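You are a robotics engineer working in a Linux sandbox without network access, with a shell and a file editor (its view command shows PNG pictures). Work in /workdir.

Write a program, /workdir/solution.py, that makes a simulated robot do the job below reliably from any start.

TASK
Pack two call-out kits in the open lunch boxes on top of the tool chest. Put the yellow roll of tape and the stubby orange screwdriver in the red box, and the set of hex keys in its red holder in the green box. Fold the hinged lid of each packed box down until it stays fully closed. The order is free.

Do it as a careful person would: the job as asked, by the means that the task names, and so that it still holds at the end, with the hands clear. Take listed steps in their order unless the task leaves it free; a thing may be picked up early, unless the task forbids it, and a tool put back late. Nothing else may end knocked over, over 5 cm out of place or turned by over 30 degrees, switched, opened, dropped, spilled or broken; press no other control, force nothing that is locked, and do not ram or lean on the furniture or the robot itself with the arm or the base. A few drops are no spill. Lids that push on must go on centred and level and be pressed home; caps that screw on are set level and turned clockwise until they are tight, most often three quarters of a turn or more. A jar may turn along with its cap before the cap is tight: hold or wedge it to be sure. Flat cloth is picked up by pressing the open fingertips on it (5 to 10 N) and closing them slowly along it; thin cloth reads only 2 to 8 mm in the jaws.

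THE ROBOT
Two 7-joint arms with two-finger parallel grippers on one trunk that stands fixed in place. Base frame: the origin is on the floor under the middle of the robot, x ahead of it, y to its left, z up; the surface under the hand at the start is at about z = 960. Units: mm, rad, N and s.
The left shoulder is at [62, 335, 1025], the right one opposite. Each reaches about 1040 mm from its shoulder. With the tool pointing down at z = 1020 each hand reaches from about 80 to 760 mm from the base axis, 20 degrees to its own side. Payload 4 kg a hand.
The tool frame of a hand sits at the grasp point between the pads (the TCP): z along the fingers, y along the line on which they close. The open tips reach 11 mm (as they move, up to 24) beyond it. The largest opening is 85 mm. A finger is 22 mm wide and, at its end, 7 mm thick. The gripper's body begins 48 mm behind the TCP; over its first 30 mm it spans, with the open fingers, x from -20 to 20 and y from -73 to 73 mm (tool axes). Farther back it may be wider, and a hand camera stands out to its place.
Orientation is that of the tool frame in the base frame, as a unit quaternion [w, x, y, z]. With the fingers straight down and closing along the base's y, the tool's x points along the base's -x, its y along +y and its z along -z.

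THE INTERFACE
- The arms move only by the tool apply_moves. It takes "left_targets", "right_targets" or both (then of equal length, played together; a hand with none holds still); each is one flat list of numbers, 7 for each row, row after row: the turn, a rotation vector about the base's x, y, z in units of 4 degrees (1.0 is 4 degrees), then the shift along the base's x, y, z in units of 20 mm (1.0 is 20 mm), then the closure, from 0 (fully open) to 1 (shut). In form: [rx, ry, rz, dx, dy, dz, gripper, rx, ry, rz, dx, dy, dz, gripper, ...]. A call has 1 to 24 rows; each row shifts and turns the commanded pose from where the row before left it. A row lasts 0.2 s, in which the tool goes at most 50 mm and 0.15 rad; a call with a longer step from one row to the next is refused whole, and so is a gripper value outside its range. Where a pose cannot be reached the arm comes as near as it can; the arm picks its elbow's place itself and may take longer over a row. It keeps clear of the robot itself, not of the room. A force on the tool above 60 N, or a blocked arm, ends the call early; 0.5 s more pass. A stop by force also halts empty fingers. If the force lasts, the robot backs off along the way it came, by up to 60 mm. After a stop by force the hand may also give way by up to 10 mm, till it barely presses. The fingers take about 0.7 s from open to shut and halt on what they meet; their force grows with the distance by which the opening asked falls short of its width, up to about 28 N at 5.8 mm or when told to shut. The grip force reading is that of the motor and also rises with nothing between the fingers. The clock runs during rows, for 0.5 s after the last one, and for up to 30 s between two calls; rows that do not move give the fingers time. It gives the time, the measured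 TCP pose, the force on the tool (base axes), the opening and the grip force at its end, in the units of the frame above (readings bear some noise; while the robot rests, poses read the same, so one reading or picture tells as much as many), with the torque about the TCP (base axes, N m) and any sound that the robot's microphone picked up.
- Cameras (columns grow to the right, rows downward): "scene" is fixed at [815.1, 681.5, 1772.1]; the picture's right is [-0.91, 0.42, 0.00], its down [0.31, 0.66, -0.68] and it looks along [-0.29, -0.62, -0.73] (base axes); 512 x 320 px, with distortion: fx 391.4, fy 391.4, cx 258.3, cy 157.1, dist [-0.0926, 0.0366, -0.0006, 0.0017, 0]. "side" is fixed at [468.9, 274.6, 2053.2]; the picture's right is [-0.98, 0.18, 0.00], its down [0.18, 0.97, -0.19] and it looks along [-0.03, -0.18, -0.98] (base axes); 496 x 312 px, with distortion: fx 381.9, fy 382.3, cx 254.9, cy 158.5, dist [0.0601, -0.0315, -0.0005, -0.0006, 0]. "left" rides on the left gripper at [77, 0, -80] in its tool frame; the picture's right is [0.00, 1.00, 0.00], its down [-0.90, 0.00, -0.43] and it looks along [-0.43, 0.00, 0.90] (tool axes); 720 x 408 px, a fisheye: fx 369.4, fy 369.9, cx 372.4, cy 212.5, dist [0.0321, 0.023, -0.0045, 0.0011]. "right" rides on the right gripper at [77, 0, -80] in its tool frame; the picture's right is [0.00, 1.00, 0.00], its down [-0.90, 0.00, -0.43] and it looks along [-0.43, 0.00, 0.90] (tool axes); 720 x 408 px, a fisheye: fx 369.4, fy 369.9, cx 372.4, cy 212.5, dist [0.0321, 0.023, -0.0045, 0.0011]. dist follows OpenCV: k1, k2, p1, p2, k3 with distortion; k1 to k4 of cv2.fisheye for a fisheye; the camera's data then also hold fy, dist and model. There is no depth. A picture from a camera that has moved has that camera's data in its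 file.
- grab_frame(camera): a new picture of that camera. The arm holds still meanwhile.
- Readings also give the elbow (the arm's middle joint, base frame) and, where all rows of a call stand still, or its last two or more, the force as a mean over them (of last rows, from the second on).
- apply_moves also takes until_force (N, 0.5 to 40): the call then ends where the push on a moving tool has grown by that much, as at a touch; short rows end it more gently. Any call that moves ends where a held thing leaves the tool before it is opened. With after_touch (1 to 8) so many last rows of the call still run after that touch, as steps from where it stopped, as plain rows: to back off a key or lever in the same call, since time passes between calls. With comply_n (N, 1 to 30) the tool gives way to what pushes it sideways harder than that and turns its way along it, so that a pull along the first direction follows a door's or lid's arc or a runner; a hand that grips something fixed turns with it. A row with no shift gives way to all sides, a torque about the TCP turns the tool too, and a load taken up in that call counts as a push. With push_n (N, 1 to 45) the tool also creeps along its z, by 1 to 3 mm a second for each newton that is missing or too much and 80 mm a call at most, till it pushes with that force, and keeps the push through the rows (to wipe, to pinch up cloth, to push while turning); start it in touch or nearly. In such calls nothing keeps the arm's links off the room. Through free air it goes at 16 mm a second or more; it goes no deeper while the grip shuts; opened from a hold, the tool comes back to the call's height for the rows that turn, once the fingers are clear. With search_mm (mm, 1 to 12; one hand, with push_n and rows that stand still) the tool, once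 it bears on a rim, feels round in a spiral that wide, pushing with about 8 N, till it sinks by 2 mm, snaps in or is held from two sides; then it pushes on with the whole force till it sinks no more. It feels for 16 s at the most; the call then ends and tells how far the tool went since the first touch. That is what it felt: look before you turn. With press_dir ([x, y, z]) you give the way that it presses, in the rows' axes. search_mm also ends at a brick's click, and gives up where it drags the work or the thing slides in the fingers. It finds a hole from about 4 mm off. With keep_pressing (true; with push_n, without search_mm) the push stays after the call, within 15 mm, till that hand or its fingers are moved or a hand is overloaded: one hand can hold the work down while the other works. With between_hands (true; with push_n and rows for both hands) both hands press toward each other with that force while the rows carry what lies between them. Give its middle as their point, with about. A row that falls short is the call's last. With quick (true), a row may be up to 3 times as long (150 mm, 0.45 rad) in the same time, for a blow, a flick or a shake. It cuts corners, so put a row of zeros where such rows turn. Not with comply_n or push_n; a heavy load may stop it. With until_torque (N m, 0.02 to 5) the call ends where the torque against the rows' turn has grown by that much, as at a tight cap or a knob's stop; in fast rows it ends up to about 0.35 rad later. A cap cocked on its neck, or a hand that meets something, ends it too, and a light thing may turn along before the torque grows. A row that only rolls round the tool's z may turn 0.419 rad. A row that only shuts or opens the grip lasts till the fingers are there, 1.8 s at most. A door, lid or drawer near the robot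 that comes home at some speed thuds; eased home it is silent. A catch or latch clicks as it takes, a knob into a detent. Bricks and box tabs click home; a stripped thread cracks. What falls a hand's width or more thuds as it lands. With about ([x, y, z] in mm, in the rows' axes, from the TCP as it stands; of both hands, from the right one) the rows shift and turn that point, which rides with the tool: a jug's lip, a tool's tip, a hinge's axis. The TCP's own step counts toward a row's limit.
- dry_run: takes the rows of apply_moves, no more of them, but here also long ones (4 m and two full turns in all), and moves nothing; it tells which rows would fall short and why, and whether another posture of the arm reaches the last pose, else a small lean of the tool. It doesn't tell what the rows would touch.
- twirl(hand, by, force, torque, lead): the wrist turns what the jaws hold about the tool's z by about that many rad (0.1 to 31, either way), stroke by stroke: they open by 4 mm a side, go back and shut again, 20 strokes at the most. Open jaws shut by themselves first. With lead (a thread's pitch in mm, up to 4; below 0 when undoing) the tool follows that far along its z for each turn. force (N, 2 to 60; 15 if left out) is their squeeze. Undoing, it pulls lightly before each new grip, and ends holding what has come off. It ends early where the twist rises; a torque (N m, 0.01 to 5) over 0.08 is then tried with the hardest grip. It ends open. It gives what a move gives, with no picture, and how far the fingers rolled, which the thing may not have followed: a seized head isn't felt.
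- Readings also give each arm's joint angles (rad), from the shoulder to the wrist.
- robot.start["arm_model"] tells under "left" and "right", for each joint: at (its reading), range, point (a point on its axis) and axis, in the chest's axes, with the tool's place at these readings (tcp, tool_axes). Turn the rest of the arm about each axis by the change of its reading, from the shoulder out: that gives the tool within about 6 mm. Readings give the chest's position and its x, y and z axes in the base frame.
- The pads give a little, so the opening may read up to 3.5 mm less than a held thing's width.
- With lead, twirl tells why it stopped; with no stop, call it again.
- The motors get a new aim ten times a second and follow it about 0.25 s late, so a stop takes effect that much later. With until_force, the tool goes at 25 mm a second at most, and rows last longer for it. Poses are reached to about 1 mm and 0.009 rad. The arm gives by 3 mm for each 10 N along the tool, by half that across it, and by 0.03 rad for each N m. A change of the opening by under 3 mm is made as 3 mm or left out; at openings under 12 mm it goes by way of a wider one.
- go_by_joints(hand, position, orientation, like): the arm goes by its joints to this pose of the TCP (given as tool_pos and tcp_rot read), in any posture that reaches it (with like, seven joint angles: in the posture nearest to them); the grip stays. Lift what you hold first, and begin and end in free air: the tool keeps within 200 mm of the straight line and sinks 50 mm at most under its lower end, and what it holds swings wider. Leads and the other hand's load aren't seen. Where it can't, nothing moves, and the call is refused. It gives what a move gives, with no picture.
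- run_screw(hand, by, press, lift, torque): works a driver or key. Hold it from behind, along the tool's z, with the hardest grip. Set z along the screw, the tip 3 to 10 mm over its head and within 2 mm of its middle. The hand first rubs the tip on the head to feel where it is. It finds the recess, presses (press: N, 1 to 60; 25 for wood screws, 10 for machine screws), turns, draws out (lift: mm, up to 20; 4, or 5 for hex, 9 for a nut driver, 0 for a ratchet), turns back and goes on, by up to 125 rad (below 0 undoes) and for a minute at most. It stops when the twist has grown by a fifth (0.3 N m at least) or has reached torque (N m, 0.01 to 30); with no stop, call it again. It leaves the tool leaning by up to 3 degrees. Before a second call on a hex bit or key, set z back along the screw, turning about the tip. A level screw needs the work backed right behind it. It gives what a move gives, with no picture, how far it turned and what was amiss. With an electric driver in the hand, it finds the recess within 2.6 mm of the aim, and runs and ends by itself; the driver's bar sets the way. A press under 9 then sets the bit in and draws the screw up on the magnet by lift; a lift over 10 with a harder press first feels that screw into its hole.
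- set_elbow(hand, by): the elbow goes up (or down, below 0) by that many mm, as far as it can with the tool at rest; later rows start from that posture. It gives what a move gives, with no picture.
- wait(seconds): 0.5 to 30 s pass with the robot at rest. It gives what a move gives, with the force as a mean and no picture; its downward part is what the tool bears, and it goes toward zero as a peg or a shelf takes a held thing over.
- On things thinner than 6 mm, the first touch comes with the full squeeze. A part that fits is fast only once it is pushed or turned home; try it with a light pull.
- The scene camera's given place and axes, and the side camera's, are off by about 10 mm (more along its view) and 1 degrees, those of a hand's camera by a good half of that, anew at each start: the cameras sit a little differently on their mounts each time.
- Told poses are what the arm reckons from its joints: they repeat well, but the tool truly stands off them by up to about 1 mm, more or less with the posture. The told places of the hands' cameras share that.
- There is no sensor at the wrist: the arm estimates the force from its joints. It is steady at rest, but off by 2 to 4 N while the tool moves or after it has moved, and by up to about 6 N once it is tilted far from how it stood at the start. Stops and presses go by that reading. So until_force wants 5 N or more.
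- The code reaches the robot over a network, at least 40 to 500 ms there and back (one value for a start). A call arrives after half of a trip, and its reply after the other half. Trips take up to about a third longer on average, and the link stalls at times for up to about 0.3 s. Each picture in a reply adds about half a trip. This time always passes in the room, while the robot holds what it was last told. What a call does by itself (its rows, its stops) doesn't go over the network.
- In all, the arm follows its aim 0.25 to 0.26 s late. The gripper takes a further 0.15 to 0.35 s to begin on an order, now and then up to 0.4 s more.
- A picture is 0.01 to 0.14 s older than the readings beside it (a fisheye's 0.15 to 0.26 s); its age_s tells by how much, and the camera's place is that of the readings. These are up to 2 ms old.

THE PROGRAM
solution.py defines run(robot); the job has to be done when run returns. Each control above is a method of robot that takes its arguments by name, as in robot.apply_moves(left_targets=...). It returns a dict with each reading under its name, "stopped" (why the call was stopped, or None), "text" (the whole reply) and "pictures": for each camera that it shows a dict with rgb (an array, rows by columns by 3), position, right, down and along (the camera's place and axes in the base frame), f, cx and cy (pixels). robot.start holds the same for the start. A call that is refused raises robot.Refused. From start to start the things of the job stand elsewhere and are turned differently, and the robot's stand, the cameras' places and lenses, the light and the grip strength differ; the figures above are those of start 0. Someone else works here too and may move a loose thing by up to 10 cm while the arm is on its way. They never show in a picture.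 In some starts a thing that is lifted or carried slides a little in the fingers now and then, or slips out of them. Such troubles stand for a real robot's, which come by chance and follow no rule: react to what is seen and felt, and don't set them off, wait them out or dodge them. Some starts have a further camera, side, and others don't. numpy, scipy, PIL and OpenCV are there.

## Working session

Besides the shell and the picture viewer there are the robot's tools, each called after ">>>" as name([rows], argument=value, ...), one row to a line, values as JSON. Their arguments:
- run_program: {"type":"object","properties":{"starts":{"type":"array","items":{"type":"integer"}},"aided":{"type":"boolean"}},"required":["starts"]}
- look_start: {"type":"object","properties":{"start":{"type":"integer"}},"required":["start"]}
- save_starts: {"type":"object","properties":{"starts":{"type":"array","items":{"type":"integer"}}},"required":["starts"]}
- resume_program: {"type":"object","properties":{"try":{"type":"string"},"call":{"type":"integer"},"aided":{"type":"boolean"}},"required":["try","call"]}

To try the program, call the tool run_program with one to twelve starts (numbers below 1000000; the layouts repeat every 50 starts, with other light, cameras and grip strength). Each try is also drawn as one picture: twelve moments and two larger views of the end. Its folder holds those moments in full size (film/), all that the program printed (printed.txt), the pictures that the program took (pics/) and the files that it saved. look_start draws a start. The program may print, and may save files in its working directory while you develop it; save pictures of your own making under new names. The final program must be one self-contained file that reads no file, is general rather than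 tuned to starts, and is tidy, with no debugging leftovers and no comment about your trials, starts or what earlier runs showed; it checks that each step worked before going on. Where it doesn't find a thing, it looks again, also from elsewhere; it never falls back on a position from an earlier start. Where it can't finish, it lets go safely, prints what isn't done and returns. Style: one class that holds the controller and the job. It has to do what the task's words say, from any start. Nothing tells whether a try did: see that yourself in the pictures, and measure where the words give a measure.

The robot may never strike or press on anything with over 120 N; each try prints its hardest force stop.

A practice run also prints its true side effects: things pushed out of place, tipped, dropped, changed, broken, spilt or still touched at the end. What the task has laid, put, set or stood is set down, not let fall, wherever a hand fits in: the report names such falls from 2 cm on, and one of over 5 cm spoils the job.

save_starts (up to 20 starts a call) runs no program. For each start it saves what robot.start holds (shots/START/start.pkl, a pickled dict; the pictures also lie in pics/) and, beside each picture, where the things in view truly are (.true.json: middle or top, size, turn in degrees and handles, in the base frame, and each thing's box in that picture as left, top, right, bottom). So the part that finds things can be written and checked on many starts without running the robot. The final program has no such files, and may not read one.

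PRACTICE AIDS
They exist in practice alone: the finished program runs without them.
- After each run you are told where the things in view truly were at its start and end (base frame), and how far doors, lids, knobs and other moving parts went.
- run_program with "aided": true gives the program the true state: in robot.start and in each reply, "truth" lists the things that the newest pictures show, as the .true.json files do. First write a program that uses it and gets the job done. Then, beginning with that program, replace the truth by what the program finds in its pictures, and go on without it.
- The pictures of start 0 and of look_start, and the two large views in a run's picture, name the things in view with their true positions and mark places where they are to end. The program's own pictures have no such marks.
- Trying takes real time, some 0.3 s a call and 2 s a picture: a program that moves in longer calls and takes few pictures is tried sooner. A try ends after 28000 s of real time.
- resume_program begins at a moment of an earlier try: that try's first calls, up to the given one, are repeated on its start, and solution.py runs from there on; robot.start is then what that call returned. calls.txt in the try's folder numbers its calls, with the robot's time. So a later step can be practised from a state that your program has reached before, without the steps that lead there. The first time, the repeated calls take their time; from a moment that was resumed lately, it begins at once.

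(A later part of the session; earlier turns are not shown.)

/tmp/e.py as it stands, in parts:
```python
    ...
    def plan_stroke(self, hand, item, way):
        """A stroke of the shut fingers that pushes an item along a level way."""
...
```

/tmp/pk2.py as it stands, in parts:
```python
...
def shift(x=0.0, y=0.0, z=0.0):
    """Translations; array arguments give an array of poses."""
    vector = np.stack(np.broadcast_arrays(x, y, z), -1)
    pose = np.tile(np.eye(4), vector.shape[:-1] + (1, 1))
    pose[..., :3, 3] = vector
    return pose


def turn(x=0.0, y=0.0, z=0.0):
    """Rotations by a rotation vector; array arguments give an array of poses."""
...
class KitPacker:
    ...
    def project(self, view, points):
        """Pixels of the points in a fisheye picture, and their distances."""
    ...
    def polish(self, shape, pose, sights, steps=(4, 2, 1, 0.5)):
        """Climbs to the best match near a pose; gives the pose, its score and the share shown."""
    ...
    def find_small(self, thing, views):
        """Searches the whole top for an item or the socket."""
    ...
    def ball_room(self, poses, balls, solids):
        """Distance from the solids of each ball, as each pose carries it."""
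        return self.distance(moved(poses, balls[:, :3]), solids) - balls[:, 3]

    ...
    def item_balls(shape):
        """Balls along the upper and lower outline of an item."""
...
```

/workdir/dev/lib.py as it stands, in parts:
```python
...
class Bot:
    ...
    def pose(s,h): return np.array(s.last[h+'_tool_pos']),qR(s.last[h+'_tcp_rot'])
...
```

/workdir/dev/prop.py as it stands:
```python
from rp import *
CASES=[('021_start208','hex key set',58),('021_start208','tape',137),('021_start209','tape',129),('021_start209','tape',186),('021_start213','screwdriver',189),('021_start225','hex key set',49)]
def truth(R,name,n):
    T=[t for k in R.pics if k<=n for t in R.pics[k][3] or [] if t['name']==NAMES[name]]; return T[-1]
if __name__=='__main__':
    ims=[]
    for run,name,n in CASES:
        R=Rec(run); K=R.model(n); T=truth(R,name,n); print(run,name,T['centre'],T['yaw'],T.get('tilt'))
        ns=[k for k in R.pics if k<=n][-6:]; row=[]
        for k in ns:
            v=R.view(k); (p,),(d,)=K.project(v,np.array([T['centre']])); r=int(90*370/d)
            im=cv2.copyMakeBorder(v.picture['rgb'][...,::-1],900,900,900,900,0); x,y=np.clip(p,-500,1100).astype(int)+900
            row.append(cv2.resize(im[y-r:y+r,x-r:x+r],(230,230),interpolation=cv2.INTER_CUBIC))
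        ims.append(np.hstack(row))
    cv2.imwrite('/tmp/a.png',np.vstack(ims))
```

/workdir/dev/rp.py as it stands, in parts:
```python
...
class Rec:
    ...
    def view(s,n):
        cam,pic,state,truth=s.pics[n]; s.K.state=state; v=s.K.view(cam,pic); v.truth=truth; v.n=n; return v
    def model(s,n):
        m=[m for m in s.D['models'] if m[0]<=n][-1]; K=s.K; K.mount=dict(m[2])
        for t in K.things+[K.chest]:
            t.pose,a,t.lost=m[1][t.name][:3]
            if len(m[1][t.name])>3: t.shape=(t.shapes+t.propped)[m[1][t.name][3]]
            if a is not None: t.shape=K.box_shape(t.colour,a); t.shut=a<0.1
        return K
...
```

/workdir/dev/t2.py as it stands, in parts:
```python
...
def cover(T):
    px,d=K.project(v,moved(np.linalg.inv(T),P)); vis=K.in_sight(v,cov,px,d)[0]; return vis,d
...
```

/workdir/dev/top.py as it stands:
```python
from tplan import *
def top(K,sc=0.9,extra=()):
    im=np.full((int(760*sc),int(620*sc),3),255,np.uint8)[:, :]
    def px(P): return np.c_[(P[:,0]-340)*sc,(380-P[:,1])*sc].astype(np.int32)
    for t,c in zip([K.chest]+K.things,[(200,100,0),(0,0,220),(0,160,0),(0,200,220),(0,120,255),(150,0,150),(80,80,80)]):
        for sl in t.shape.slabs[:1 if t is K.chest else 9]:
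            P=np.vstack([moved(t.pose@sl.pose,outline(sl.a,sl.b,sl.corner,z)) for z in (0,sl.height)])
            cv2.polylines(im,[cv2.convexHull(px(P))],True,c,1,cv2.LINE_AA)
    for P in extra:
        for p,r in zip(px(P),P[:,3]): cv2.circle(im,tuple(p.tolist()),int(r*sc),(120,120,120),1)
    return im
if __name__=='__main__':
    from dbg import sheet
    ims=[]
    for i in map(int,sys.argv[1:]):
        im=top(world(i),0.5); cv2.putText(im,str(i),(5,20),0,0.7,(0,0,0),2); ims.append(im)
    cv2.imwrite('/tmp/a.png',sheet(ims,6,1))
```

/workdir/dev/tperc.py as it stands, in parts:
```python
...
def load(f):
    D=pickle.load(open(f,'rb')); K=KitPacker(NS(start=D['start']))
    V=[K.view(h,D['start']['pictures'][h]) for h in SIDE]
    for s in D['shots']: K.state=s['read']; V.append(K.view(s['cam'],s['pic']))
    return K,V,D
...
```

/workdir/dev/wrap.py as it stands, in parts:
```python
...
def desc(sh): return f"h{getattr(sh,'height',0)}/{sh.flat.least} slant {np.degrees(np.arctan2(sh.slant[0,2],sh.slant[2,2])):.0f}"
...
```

```bash
cd /workdir/dev; cat > st.sh <<'E'
#!/bin/bash
for d in /workdir/runs/$1*; do echo "== $(basename $d)"; grep -E "search|picking|SETB|pushing|gripped|touched|STAGE|LANDED|Trace|Error" $d/log.txt | tail -n +7 | grep -v "staged drop" | cut -c1-125; done
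E
chmod +x st.sh; ./st.sh 022
```

```text
== 022_start210
 21    45s  picking hex key set right 0 0.27 0.39 10.00 0.00 0.00 68 [ 0.  0. 70.]
 36    80s  gripped hex key set 36.00
 39    90s STAGE drop hex key set 19.68 [ 576.5 -200.9 1039.3]
 44    96s LANDED hex key set [ 524. -166.  974.] yaw 122.00 tilt 180 local [ -67.  -142.1   14. ]
 64   132s    search hex key set 0.92 1.00 [ 522.9 -166.1  960. ] h28/0.7 slant 0
 64   132s  picking hex key set right 0 0.23 0.39 10.00 0.00 0.00 68 [ 0.  0. 70.]
 79   162s  gripped hex key set 36.00
 88   181s  touched 1.64
115   238s  picking tape left 1 0.61 0.72 20.00 0.00 0.00 85.00 [ 0.  0. 70.]
130   262s  gripped tape 61.60
132   265s STAGE drop tape 15.51 [ 567.3  183.4 1030.6]
137   271s LANDED tape [481. 220. 969.] yaw -136.00 tilt 180 local [-213.6  -30.9    9. ]
159   312s    search tape 0.98 1.00 [481.2 220.3 960. ] h19/0.58 slant 0
159   312s  picking screwdriver left -1 0.92 0.59 10.00 0.00 -29.00 68 [ 0.  0. 70.]
174   339s  gripped screwdriver 35.60
177   350s STAGE drop screwdriver -3.77 [ 617.1  123.  1027.2]
182   355s LANDED screwdriver [581. 118. 977.] yaw 142.00 tilt 42 local [-80.7 -84.6  17. ]
202   390s    search screwdriver 0.92 0.97 [581.2 119.8 960. ] h33/0.58 slant 0
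202   390s  picking tape left 1 1.40 0.72 20.00 0.00 0.00 85.00 [ 0.  0. 70.]
216   412s  gripped tape 61.90
224   427s  touched 0.80
== 022_start217
 21    43s  picking tape left 1 0.75 0.74 20.00 0.00 0.00 85.00 [ -6.2 -23.1  65.8]
 30    69s    search tape 0.99 0.78 [409.5 282.5 960. ] h19/0.58 slant 0
 30    69s SETBACK RuntimeError('the tape is not where it was')
 34    72s  picking tape left 1 0.85 0.74 20.00 0.00 0.00 85.00 [ -6.2 -23.1  65.8]
 47    87s  gripped tape 60.70
 51    98s SETBACK RuntimeError('the tape slipped out of the fingers')
 74   133s    search tape 0.96 1.00 [540.  147.5 960. ] h19/0.58 slant 0
 74   133s  picking tape left 1 0.52 0.74 20.00 0.00 0.00 85.00 [ 0.  0. 70.]
 88   156s  gripped tape 61.70
 96   170s  touched 1.20
101   175s  picking screwdriver left 0 2.04 0.80 10.00 0.00 -21.00 68 [ 0.  0. 70.]
115   194s  gripped screwdriver 35.50
117   199s STAGE drop screwdriver 9.23 [ 574.5   72.2 1031.5]
122   205s LANDED screwdriver [ 577.   75. 1001.] yaw 27.00 tilt 49 local [ 91.8 -73.5  41. ]
142   240s    search screwdriver 0.91 1.00 [587.3  82.3 960. ] h33/0.58 slant -35
142   240s  picking hex key set right 0 3.29 0.21 -10.00 9.00 0.00 54 [ 0.  0. 70.]
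157   266s  gripped hex key set 38.40
159   268s SETBACK RuntimeError('the hex key set slipped out of the fingers')
183   306s    search hex key set 0.89 0.96 [ 435.8 -229.1  960. ] h28/0.45 slant 0
183   306s  picking hex key set right 0 5.25 0.15 10.00 9.00 0.00 44 [ 0.  0. 70.]
198   332s  gripped hex key set 38.40
200   336s STAGE drop hex key set 12.62 [ 461.6 -228.7 1033.1]
205   342s LANDED hex key set [ 392. -225.  978.] yaw 136.00 tilt 90 local [-191.3   -5.2   18. ]
225   376s    search hex key set 0.95 0.81 [ 391.2 -226.1  960. ] h36/0.7 slant 0
225   376s  picking hex key set right 0 0.73 0.21 -10.00 0.00 0.00 60 [ 8.7 -8.5 68.9]
235   398s SETBACK RuntimeError('the hex key set is not where it was')
239   401s  picking hex key set right 0 0.37 0.12 0.00 0.00 0.00 60 [ 0.  0. 70.]
252   416s  gripped hex key set 28.10
260   431s  touched 0.82
284   475s  pushing screwdriver right 6.33 [-58.9 104.6   0. ] [ 8.7 20.6 26.4]
316   536s    search screwdriver 0.92 0.94 [592. 136. 960.] h33/0.58 slant 0
316   536s  picking screwdriver right 0 13.08 1.87 36.00 18.00 -29.00 54 [-44.1  -7.3  53.9]
331   562s  gripped screwdriver 35.30
338   575s  touched 1.36
== 022_start229
 21    46s  picking hex key set right 0 0.18 0.31 10.00 0.00 0.00 68 [ 0.  0. 70.]
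 35    76s  gripped hex key set 36.00
 37    80s STAGE drop hex key set 18.81 [ 595.8 -194.3 1031.3]
 42    86s LANDED hex key set [ 576. -197. 1014.] yaw 6.00 tilt 90 local [141.3  27.1  54. ]
 63   126s    search hex key set 0.79 0.95 [642.4 300.1 963. ] h28/0.7 slant -24
 63   126s  picking screwdriver left -1 0.36 2.50 20.00 0.00 -29.00 68 [ 0.  0. 70.]
 77   153s  gripped screwdriver 35.60
 79   157s STAGE drop screwdriver -17.95 [ 614.1  126.1 1029.9]
 84   163s LANDED screwdriver [629. 193. 978.] yaw -30.00 tilt 100 local [21.6 -0.7 18. ]
105   204s    search screwdriver 0.84 1.00 [631.2 195.7 963. ] h33/0.58 slant 0
105   204s  picking screwdriver left 1 1.69 0.81 10.00 0.00 -21.00 54 [ 0.  0. 70.]
120   230s  gripped screwdriver 31.70
128   245s  touched -0.16
133   251s  picking tape left 0 2.45 2.67 -10.00 0.00 0.00 85.00 [12.2  0.1 68.9]
147   273s  gripped tape 60.50
149   277s STAGE drop tape 12.89 [ 531.8  148.4 1031. ]
154   284s LANDED tape [467. 126. 969.] yaw 156.00 tilt 180 local [ 166.1 -100.2    9. ]
175   325s    search tape 0.91 1.00 [465.9 124.7 960. ] h19/0.58 slant 0
175   325s  picking tape left 0 0.33 2.16 0.00 0.00 0.00 85.00 [ 0.  0. 70.]
189   348s  gripped tape 61.60
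194   356s SETBACK RuntimeError('something is where the tape was to go')
204   370s  touched 1.58
== 022_start233
 21    52s  picking hex key set right 0 0.14 0.29 0.00 0.00 0.00 68 [ 0.  0. 70.]
 35    89s  gripped hex key set 36.10
 37    95s STAGE drop hex key set -5.30 [ 554.8 -164.1 1030.8]
 42   102s LANDED hex key set [ 605. -208.  978.] yaw 45.00 tilt 180 local [17.   1.7 18. ]
 62   146s    search hex key set 0.79 0.96 [711.7 212.7 963. ] h36/0.7 slant -24
 62   146s  picking tape left -1 0.38 0.87 -10.00 0.00 0.00 85.00 [ 0.  0. 70.]
 75   176s  gripped tape 61.60
 77   181s STAGE drop tape 3.58 [ 533.7  157.9 1031.9]
 82   188s LANDED tape [475. 132. 969.] yaw 126.00 tilt 180 local [-169.3  -15.3    9. ]
102   232s    search tape 0.94 1.00 [475.  131.9 960. ] h19/0.58 slant 0
102   232s  picking tape left -1 0.35 0.93 0.00 0.00 0.00 85.00 [ 0.  0. 70.]
116   264s  gripped tape 61.20
124   281s  touched 1.18
129   288s  picking screwdriver left 0 0.20 0.62 0.00 0.00 -21.00 68 [ 0.  0. 70.]
143   315s  gripped screwdriver 35.70
145   323s STAGE drop screwdriver 16.19 [ 531.1  133.3 1026.1]
150   330s LANDED screwdriver [418.  93. 969.] yaw 83.00 tilt 166 local [-238.   -25.3    9. ]
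170   374s    search screwdriver 0.94 1.00 [419.7  94.2 960. ] h33/0.58 slant 0
170   374s  picking screwdriver left 0 0.22 0.61 10.00 0.00 -21.00 68 [ 0.  0. 70.]
185   406s  gripped screwdriver 35.70
193   425s  touched 1.14
```

```bash
cd /workdir/dev; cat > crop.py <<'E'
from prop import *
ims=[]
for arg in sys.argv[1:]:
    run,name,n=arg.split(':'); n=int(n); name={'h':'hex key set','t':'tape','s':'screwdriver'}[name]
    R=Rec(run); K=R.model(n); T=truth(R,name,n); print(run,name,T['centre'],T['yaw'],T.get('tilt')); row=[]
    for k in [k for k in R.pics if k<=n][-6:]:
        v=R.view(k); (p,),(d,)=K.project(v,np.array([T['centre']])); r=int(90*370/d)
        im=cv2.copyMakeBorder(v.picture['rgb'][...,::-1],900,900,900,900,0); x,y=np.clip(p,-500,1100).astype(int)+900
        row.append(cv2.resize(im[y-r:y+r,x-r:x+r],(230,230),interpolation=cv2.INTER_CUBIC))
    ims.append(np.hstack(row))
cv2.imwrite('/tmp/a.png',np.vstack(ims))
E
OMP_NUM_THREADS=1 python3 crop.py 022_start229:h:63 022_start233:h:62 022_start210:s:202 022_start217:s:142; python3 - <<'E'
import pickle
D=pickle.load(open('/workdir/runs/022_start229/rec.pkl','rb'))
last=None
for n,cam,pic,png,state,truth in D['store']:
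    for t in truth or []:
        if t['name']=='hex key set':
            k=(tuple(t['centre']),t.get('tilt'))
            if k!=last: print(n,state['t'],k)
            last=k; seen=(n,state['t'])
print(seen)
E
awk '$1>=36 && $1<=45' ../runs/022_start229/log.txt | grep -E "mv|!!" | cut -c1-150; grep '!!' ../runs/022_start229/log.txt | grep -v "as much as" | cut -c1-150
```

```text
022_start229 hex key set [-27.0, -1129.0, 14.0] -35.0 0
022_start233 hex key set [605.0, -208.0, 978.0] 45.0 180
022_start210 screwdriver [581.0, 118.0, 977.0] 142.0 42
022_start217 screwdriver [577.0, 75.0, 1001.0] 27.0 49
5 16.6 ((512.0, -215.0, 974.0), 0)
41 85.6 ((576.0, -197.0, 1014.0), 90)
47 97.2 ((-27.0, -1129.0, 14.0), 0)
(292, 544.9)
 36    78s      mv right [ 511.5 -215.8 1058.8] off [ 0.3 -0.3 -0.2] F [-1.7  0.8 -2.3] gap 36.00 q [ 0.2  0.3 -0.   1.5  0.   1.2 -0.1] dq 0.01
 37    80s      mv right [ 593.2 -194.6 1059.7] off [-0.5  0.7  0.2] F [-2.  -0.3 -1.6] gap 36.00 q [ 0.3  0.5 -0.   1.2  0.   1.3 -0.2] dq 0.01
 38    82s      mv right [ 593.2 -194.8 1059.5] off [ 0.  -0.2 -0.2] F [-0.8 -0.3 -0.5] gap 48.20 q [ 0.3  0.5 -0.   1.2  0.   1.3 -0.2] dq 0.01
 39    84s      mv right [ 593.3 -195.  1059. ] off [ 0.1 -0.2 -0.5] F [ 0.  -0.7  0. ] gap 28.10 q [ 0.3  0.5 -0.   1.2  0.   1.3 -0.2] dq 0.01
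 43    90s      mv right [ 530.3 -420.6 1310.5] off [ 0.3 -0.6  0.5] F [-1.2 -0.3 -1. ] gap 28.10 q [-0.7  0.3 -0.   0.9 -0.8  1.8  0.8] dq 0.00
 44    90s    !! apply_moves stopped: None ['heard: thud, thud, thud, thud']
 44    93s      mv right [ 530.3 -420.7 1310.6] off [ 0.  -0.1  0.1] F [-0.6 -1.9  1.7] gap 85.30 q [-0.7  0.3 -0.   0.9 -0.8  1.8  0.8] dq 0.01
 45    96s      mv right [ 589.7  -69.2 1279.5] off [-0.3  0.8 -0.5] F [-1.9 -0.4  0.7] gap 85.30 q [ 0.4  0.4 -0.2  0.8  0.2  1.5  0.9] dq 0.12
 44    90s    !! apply_moves stopped: None ['heard: thud, thud, thud, thud']
217   394s    !! apply_moves stopped: None ['heard: click']
```

View /tmp/a.png

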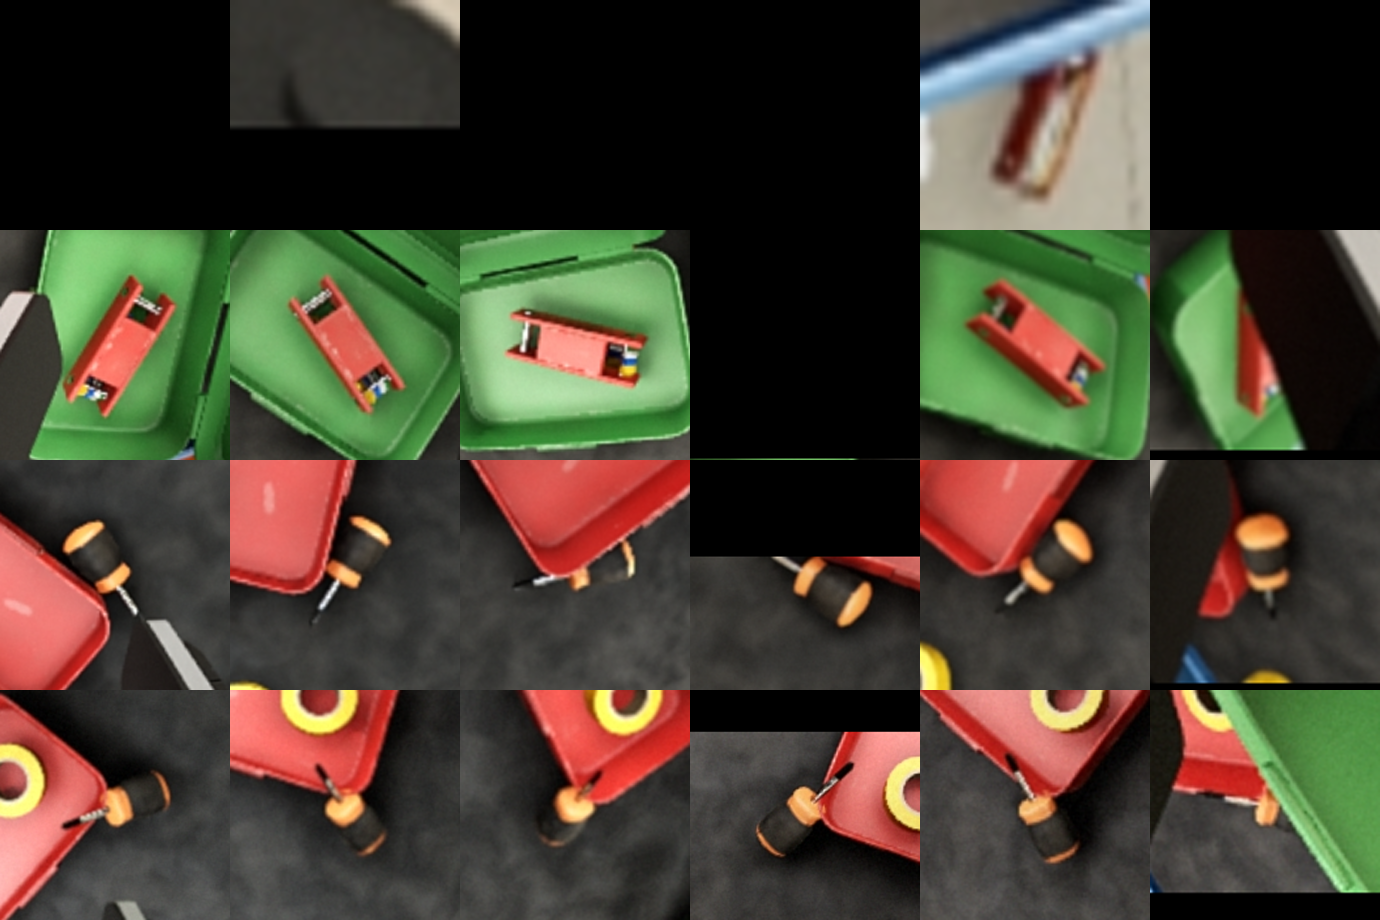

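```bash
cd /workdir/dev; OMP_NUM_THREADS=1 python3 - <<'E'
from prop import *
from top import top
R=Rec('022_start233'); K=R.model(62); it=K.items[2]; it.pose=None; it.lost=True; it.dropped=True
views=[R.view(k) for k in [k for k in R.pics if k<=62][-6:]]
sights=[(v,K.cover(v,it)) for v in views]
for sh in it.shapes:
    for yaw in (45,225): print(desc(sh),yaw,K.polish(sh,shift(605,-208,963)@turn(z=yaw*DEG),sights)[1:])
oc=K.candidates
def cand(shape,*a):
    r=oc(shape,*a); print(desc(shape),[(x[0][:2,3].round().tolist(),round(x[1],2),round(x[2],2)) for x in r[:4]]); return r
K.candidates=cand; K.find_small(it,views)
R=Rec('022_start210'); K=R.model(230); it=K.items[1]; it.dropped=True; K.boxes[1].shut=True
cv2.imwrite('/tmp/a.png',top(K,1.0)); print(it.pose[:3,3],it.lost)
solids=K.solids(t for t in [K.chest]+K.things if t is not it); balls=K.item_balls(it.shape)
for hd in range(0,360,30):
  for L in (45,):
    way=L*(it.pose@turn(z=hd*DEG))[:3,0]; room=K.ball_room(shift(*np.outer(way,np.linspace(0,1,8)))@it.pose,balls,solids).min(1)
    print(hd,L,room,[round(K.plan_stroke(h,it,way).cost,1) for h in SIDE])
E
```

```text
h28/0.45 slant 0 45 (np.float64(0.1621133961559885), np.float64(0.9999999800000005))
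h28/0.45 slant 0 225 (np.float64(0.18122191568179874), np.float64(0.9999999756679384))
h28/0.7 slant 0 45 (np.float64(0.8419757650061656), np.float64(0.9999999853716848))
h28/0.7 slant 0 225 (np.float64(0.8419757650061656), np.float64(0.9999999853716848))
h36/0.7 slant 0 45 (np.float64(0.7813055411817096), np.float64(0.9999999854662471))
h36/0.7 slant 0 225 (np.float64(0.7813055411817096), np.float64(0.9999999854662471))
h28/0.45 slant 0 [([611.0, 299.0], np.float64(0.36), np.float64(0.5)), ([625.0, 308.0], np.float64(0.36), np.float64(0.5)), ([577.0, 287.0], np.float64(0.36), np.float64(0.46)), ([567.0, 280.0], np.float64(0.36), np.float64(0.41))]
h28/0.7 slant 0 [([552.0, 163.0], np.float64(0.78), np.float64(0.77)), ([552.0, 163.0], np.float64(0.78), np.float64(0.77)), ([717.0, 241.0], np.float64(0.78), np.float64(0.81)), ([717.0, 241.0], np.float64(0.78), np.float64(0.81))]
h36/0.7 slant 0 [([551.0, 159.0], np.float64(0.78), np.float64(0.92)), ([551.0, 159.0], np.float64(0.78), np.float64(0.92)), ([595.0, 149.0], np.float64(0.78), np.float64(0.95)), ([595.0, 149.0], np.float64(0.78), np.float64(0.95))]
h28/0.45 slant -38 [([537.0, 305.0], np.float64(0.36), np.float64(0.29)), ([557.0, 316.0], np.float64(0.36), np.float64(0.27)), ([517.0, 299.0], np.float64(0.36), np.float64(0.29))]
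h28/0.45 slant -24 [([530.0, 321.0], np.float64(0.43), np.float64(0.26)), ([551.0, 314.0], np.float64(0.36), np.float64(0.24)), ([536.0, 303.0], np.float64(0.36), np.float64(0.22))]
h28/0.45 slant 24 [([527.0, 318.0], np.float64(0.47), np.float64(0.19)), ([537.0, 307.0], np.float64(0.36), np.float64(0.25)), ([531.0, 298.0], np.float64(0.36), np.float64(0.21))]
h28/0.45 slant 38 [([514.0, 314.0], np.float64(0.43), np.float64(0.22)), ([549.0, 315.0], np.float64(0.36), np.float64(0.31))]
h28/0.7 slant -38 [([705.0, 238.0], np.float64(0.77), np.float64(0.95)), ([711.0, 213.0], np.float64(0.77), np.float64(0.96)), ([598.0, 151.0], np.float64(0.76), np.float64(0.95))]
h28/0.7 slant -24 [([573.0, 141.0], np.float64(0.78), np.float64(0.95)), ([568.0, 147.0], np.float64(0.76), np.float64(0.91)), ([554.0, 154.0], np.float64(0.76), np.float64(0.93))]
h28/0.7 slant 24 [([573.0, 141.0], np.float64(0.78), np.float64(0.95)), ([568.0, 147.0], np.float64(0.76), np.float64(0.91)), ([554.0, 154.0], np.float64(0.76), np.float64(0.93))]
h28/0.7 slant 38 [([548.0, 161.0], np.float64(0.77), np.float64(0.93)), ([705.0, 238.0], np.float64(0.77), np.float64(0.95)), ([711.0, 213.0], np.float64(0.77), np.float64(0.96))]
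h36/0.7 slant -38 [([706.0, 244.0], np.float64(0.76), np.float64(1.0)), ([707.0, 206.0], np.float64(0.76), np.float64(0.96)), ([598.0, 147.0], np.float64(0.75), np.float64(0.96))]
h36/0.7 slant -24 [([712.0, 213.0], np.float64(0.79), np.float64(0.96)), ([560.0, 148.0], np.float64(0.76), np.float64(0.96)), ([603.0, 150.0], np.float64(0.76), np.float64(0.96))]
h36/0.7 slant 24 [([712.0, 213.0], np.float64(0.79), np.float64(0.96)), ([560.0, 148.0], np.float64(0.76), np.float64(0.96)), ([603.0, 150.0], np.float64(0.76), np.float64(0.96))]
h36/0.7 slant 38 [([542.0, 167.0], np.float64(0.76), np.float64(0.93)), ([706.0, 244.0], np.float64(0.76), np.float64(1.0)), ([598.0, 147.0], np.float64(0.75), np.float64(0.96))]
      search hex key set 0.79 0.96 [711.7 212.7 963. ] h36/0.7 slant -24
[581.2 119.8 960. ] False
0 45 [-2.3 -4.  -5.6 -6.6 -6.2 -6.5 -6.5 -6.2] [np.float64(5.2), np.float64(4.5)]
30 45 [-2.3 -0.7  1.   3.2  6.4  9.6 12.8 16. ] [np.float64(5.7), np.float64(5.9)]
60 45 [-2.3  2.1  7.  11.4 16.2 21.4 26.8 32.5] [np.float64(inf), np.float64(inf)]
90 45 [-2.3  3.8  9.9 16.2 22.5 28.8 35.  41.2] [np.float64(inf), np.float64(inf)]
120 45 [-2.3  4.  10.4 16.7 23.1 29.4 35.8 42.1] [np.float64(inf), np.float64(inf)]
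150 45 [-2.3  2.7  7.7 12.7 17.7 22.7 27.2 30.7] [np.float64(175.8), np.float64(inf)]
180 45 [-2.3  0.   2.3  4.6  6.9  8.   8.3  9.8] [np.float64(6.8), np.float64(8.4)]
210 45 [-2.3 -3.3 -4.3 -5.3 -6.3 -7.3 -8.3 -9.3] [np.float64(4.4), np.float64(4.5)]
240 45 [-2.3 -6.3 -9.6 -9.5 -9.8 -9.8 -7.3 -9.3] [np.float64(5.9), np.float64(6.2)]
270 45 [-2.3 -8.3 -9.4 -9.3 -7.  -8.9 -9.4 -8.3] [np.float64(8.3), np.float64(8.6)]
300 45 [-2.3 -8.6 -9.9 -9.4 -6.5 -9.4 -9.5 -9.6] [np.float64(8.7), np.float64(8.7)]
330 45 [-2.3 -7.  -9.3 -8.7 -9.9 -9.1 -9.  -7.3] [np.float64(5.1), np.float64(5.0)]
```

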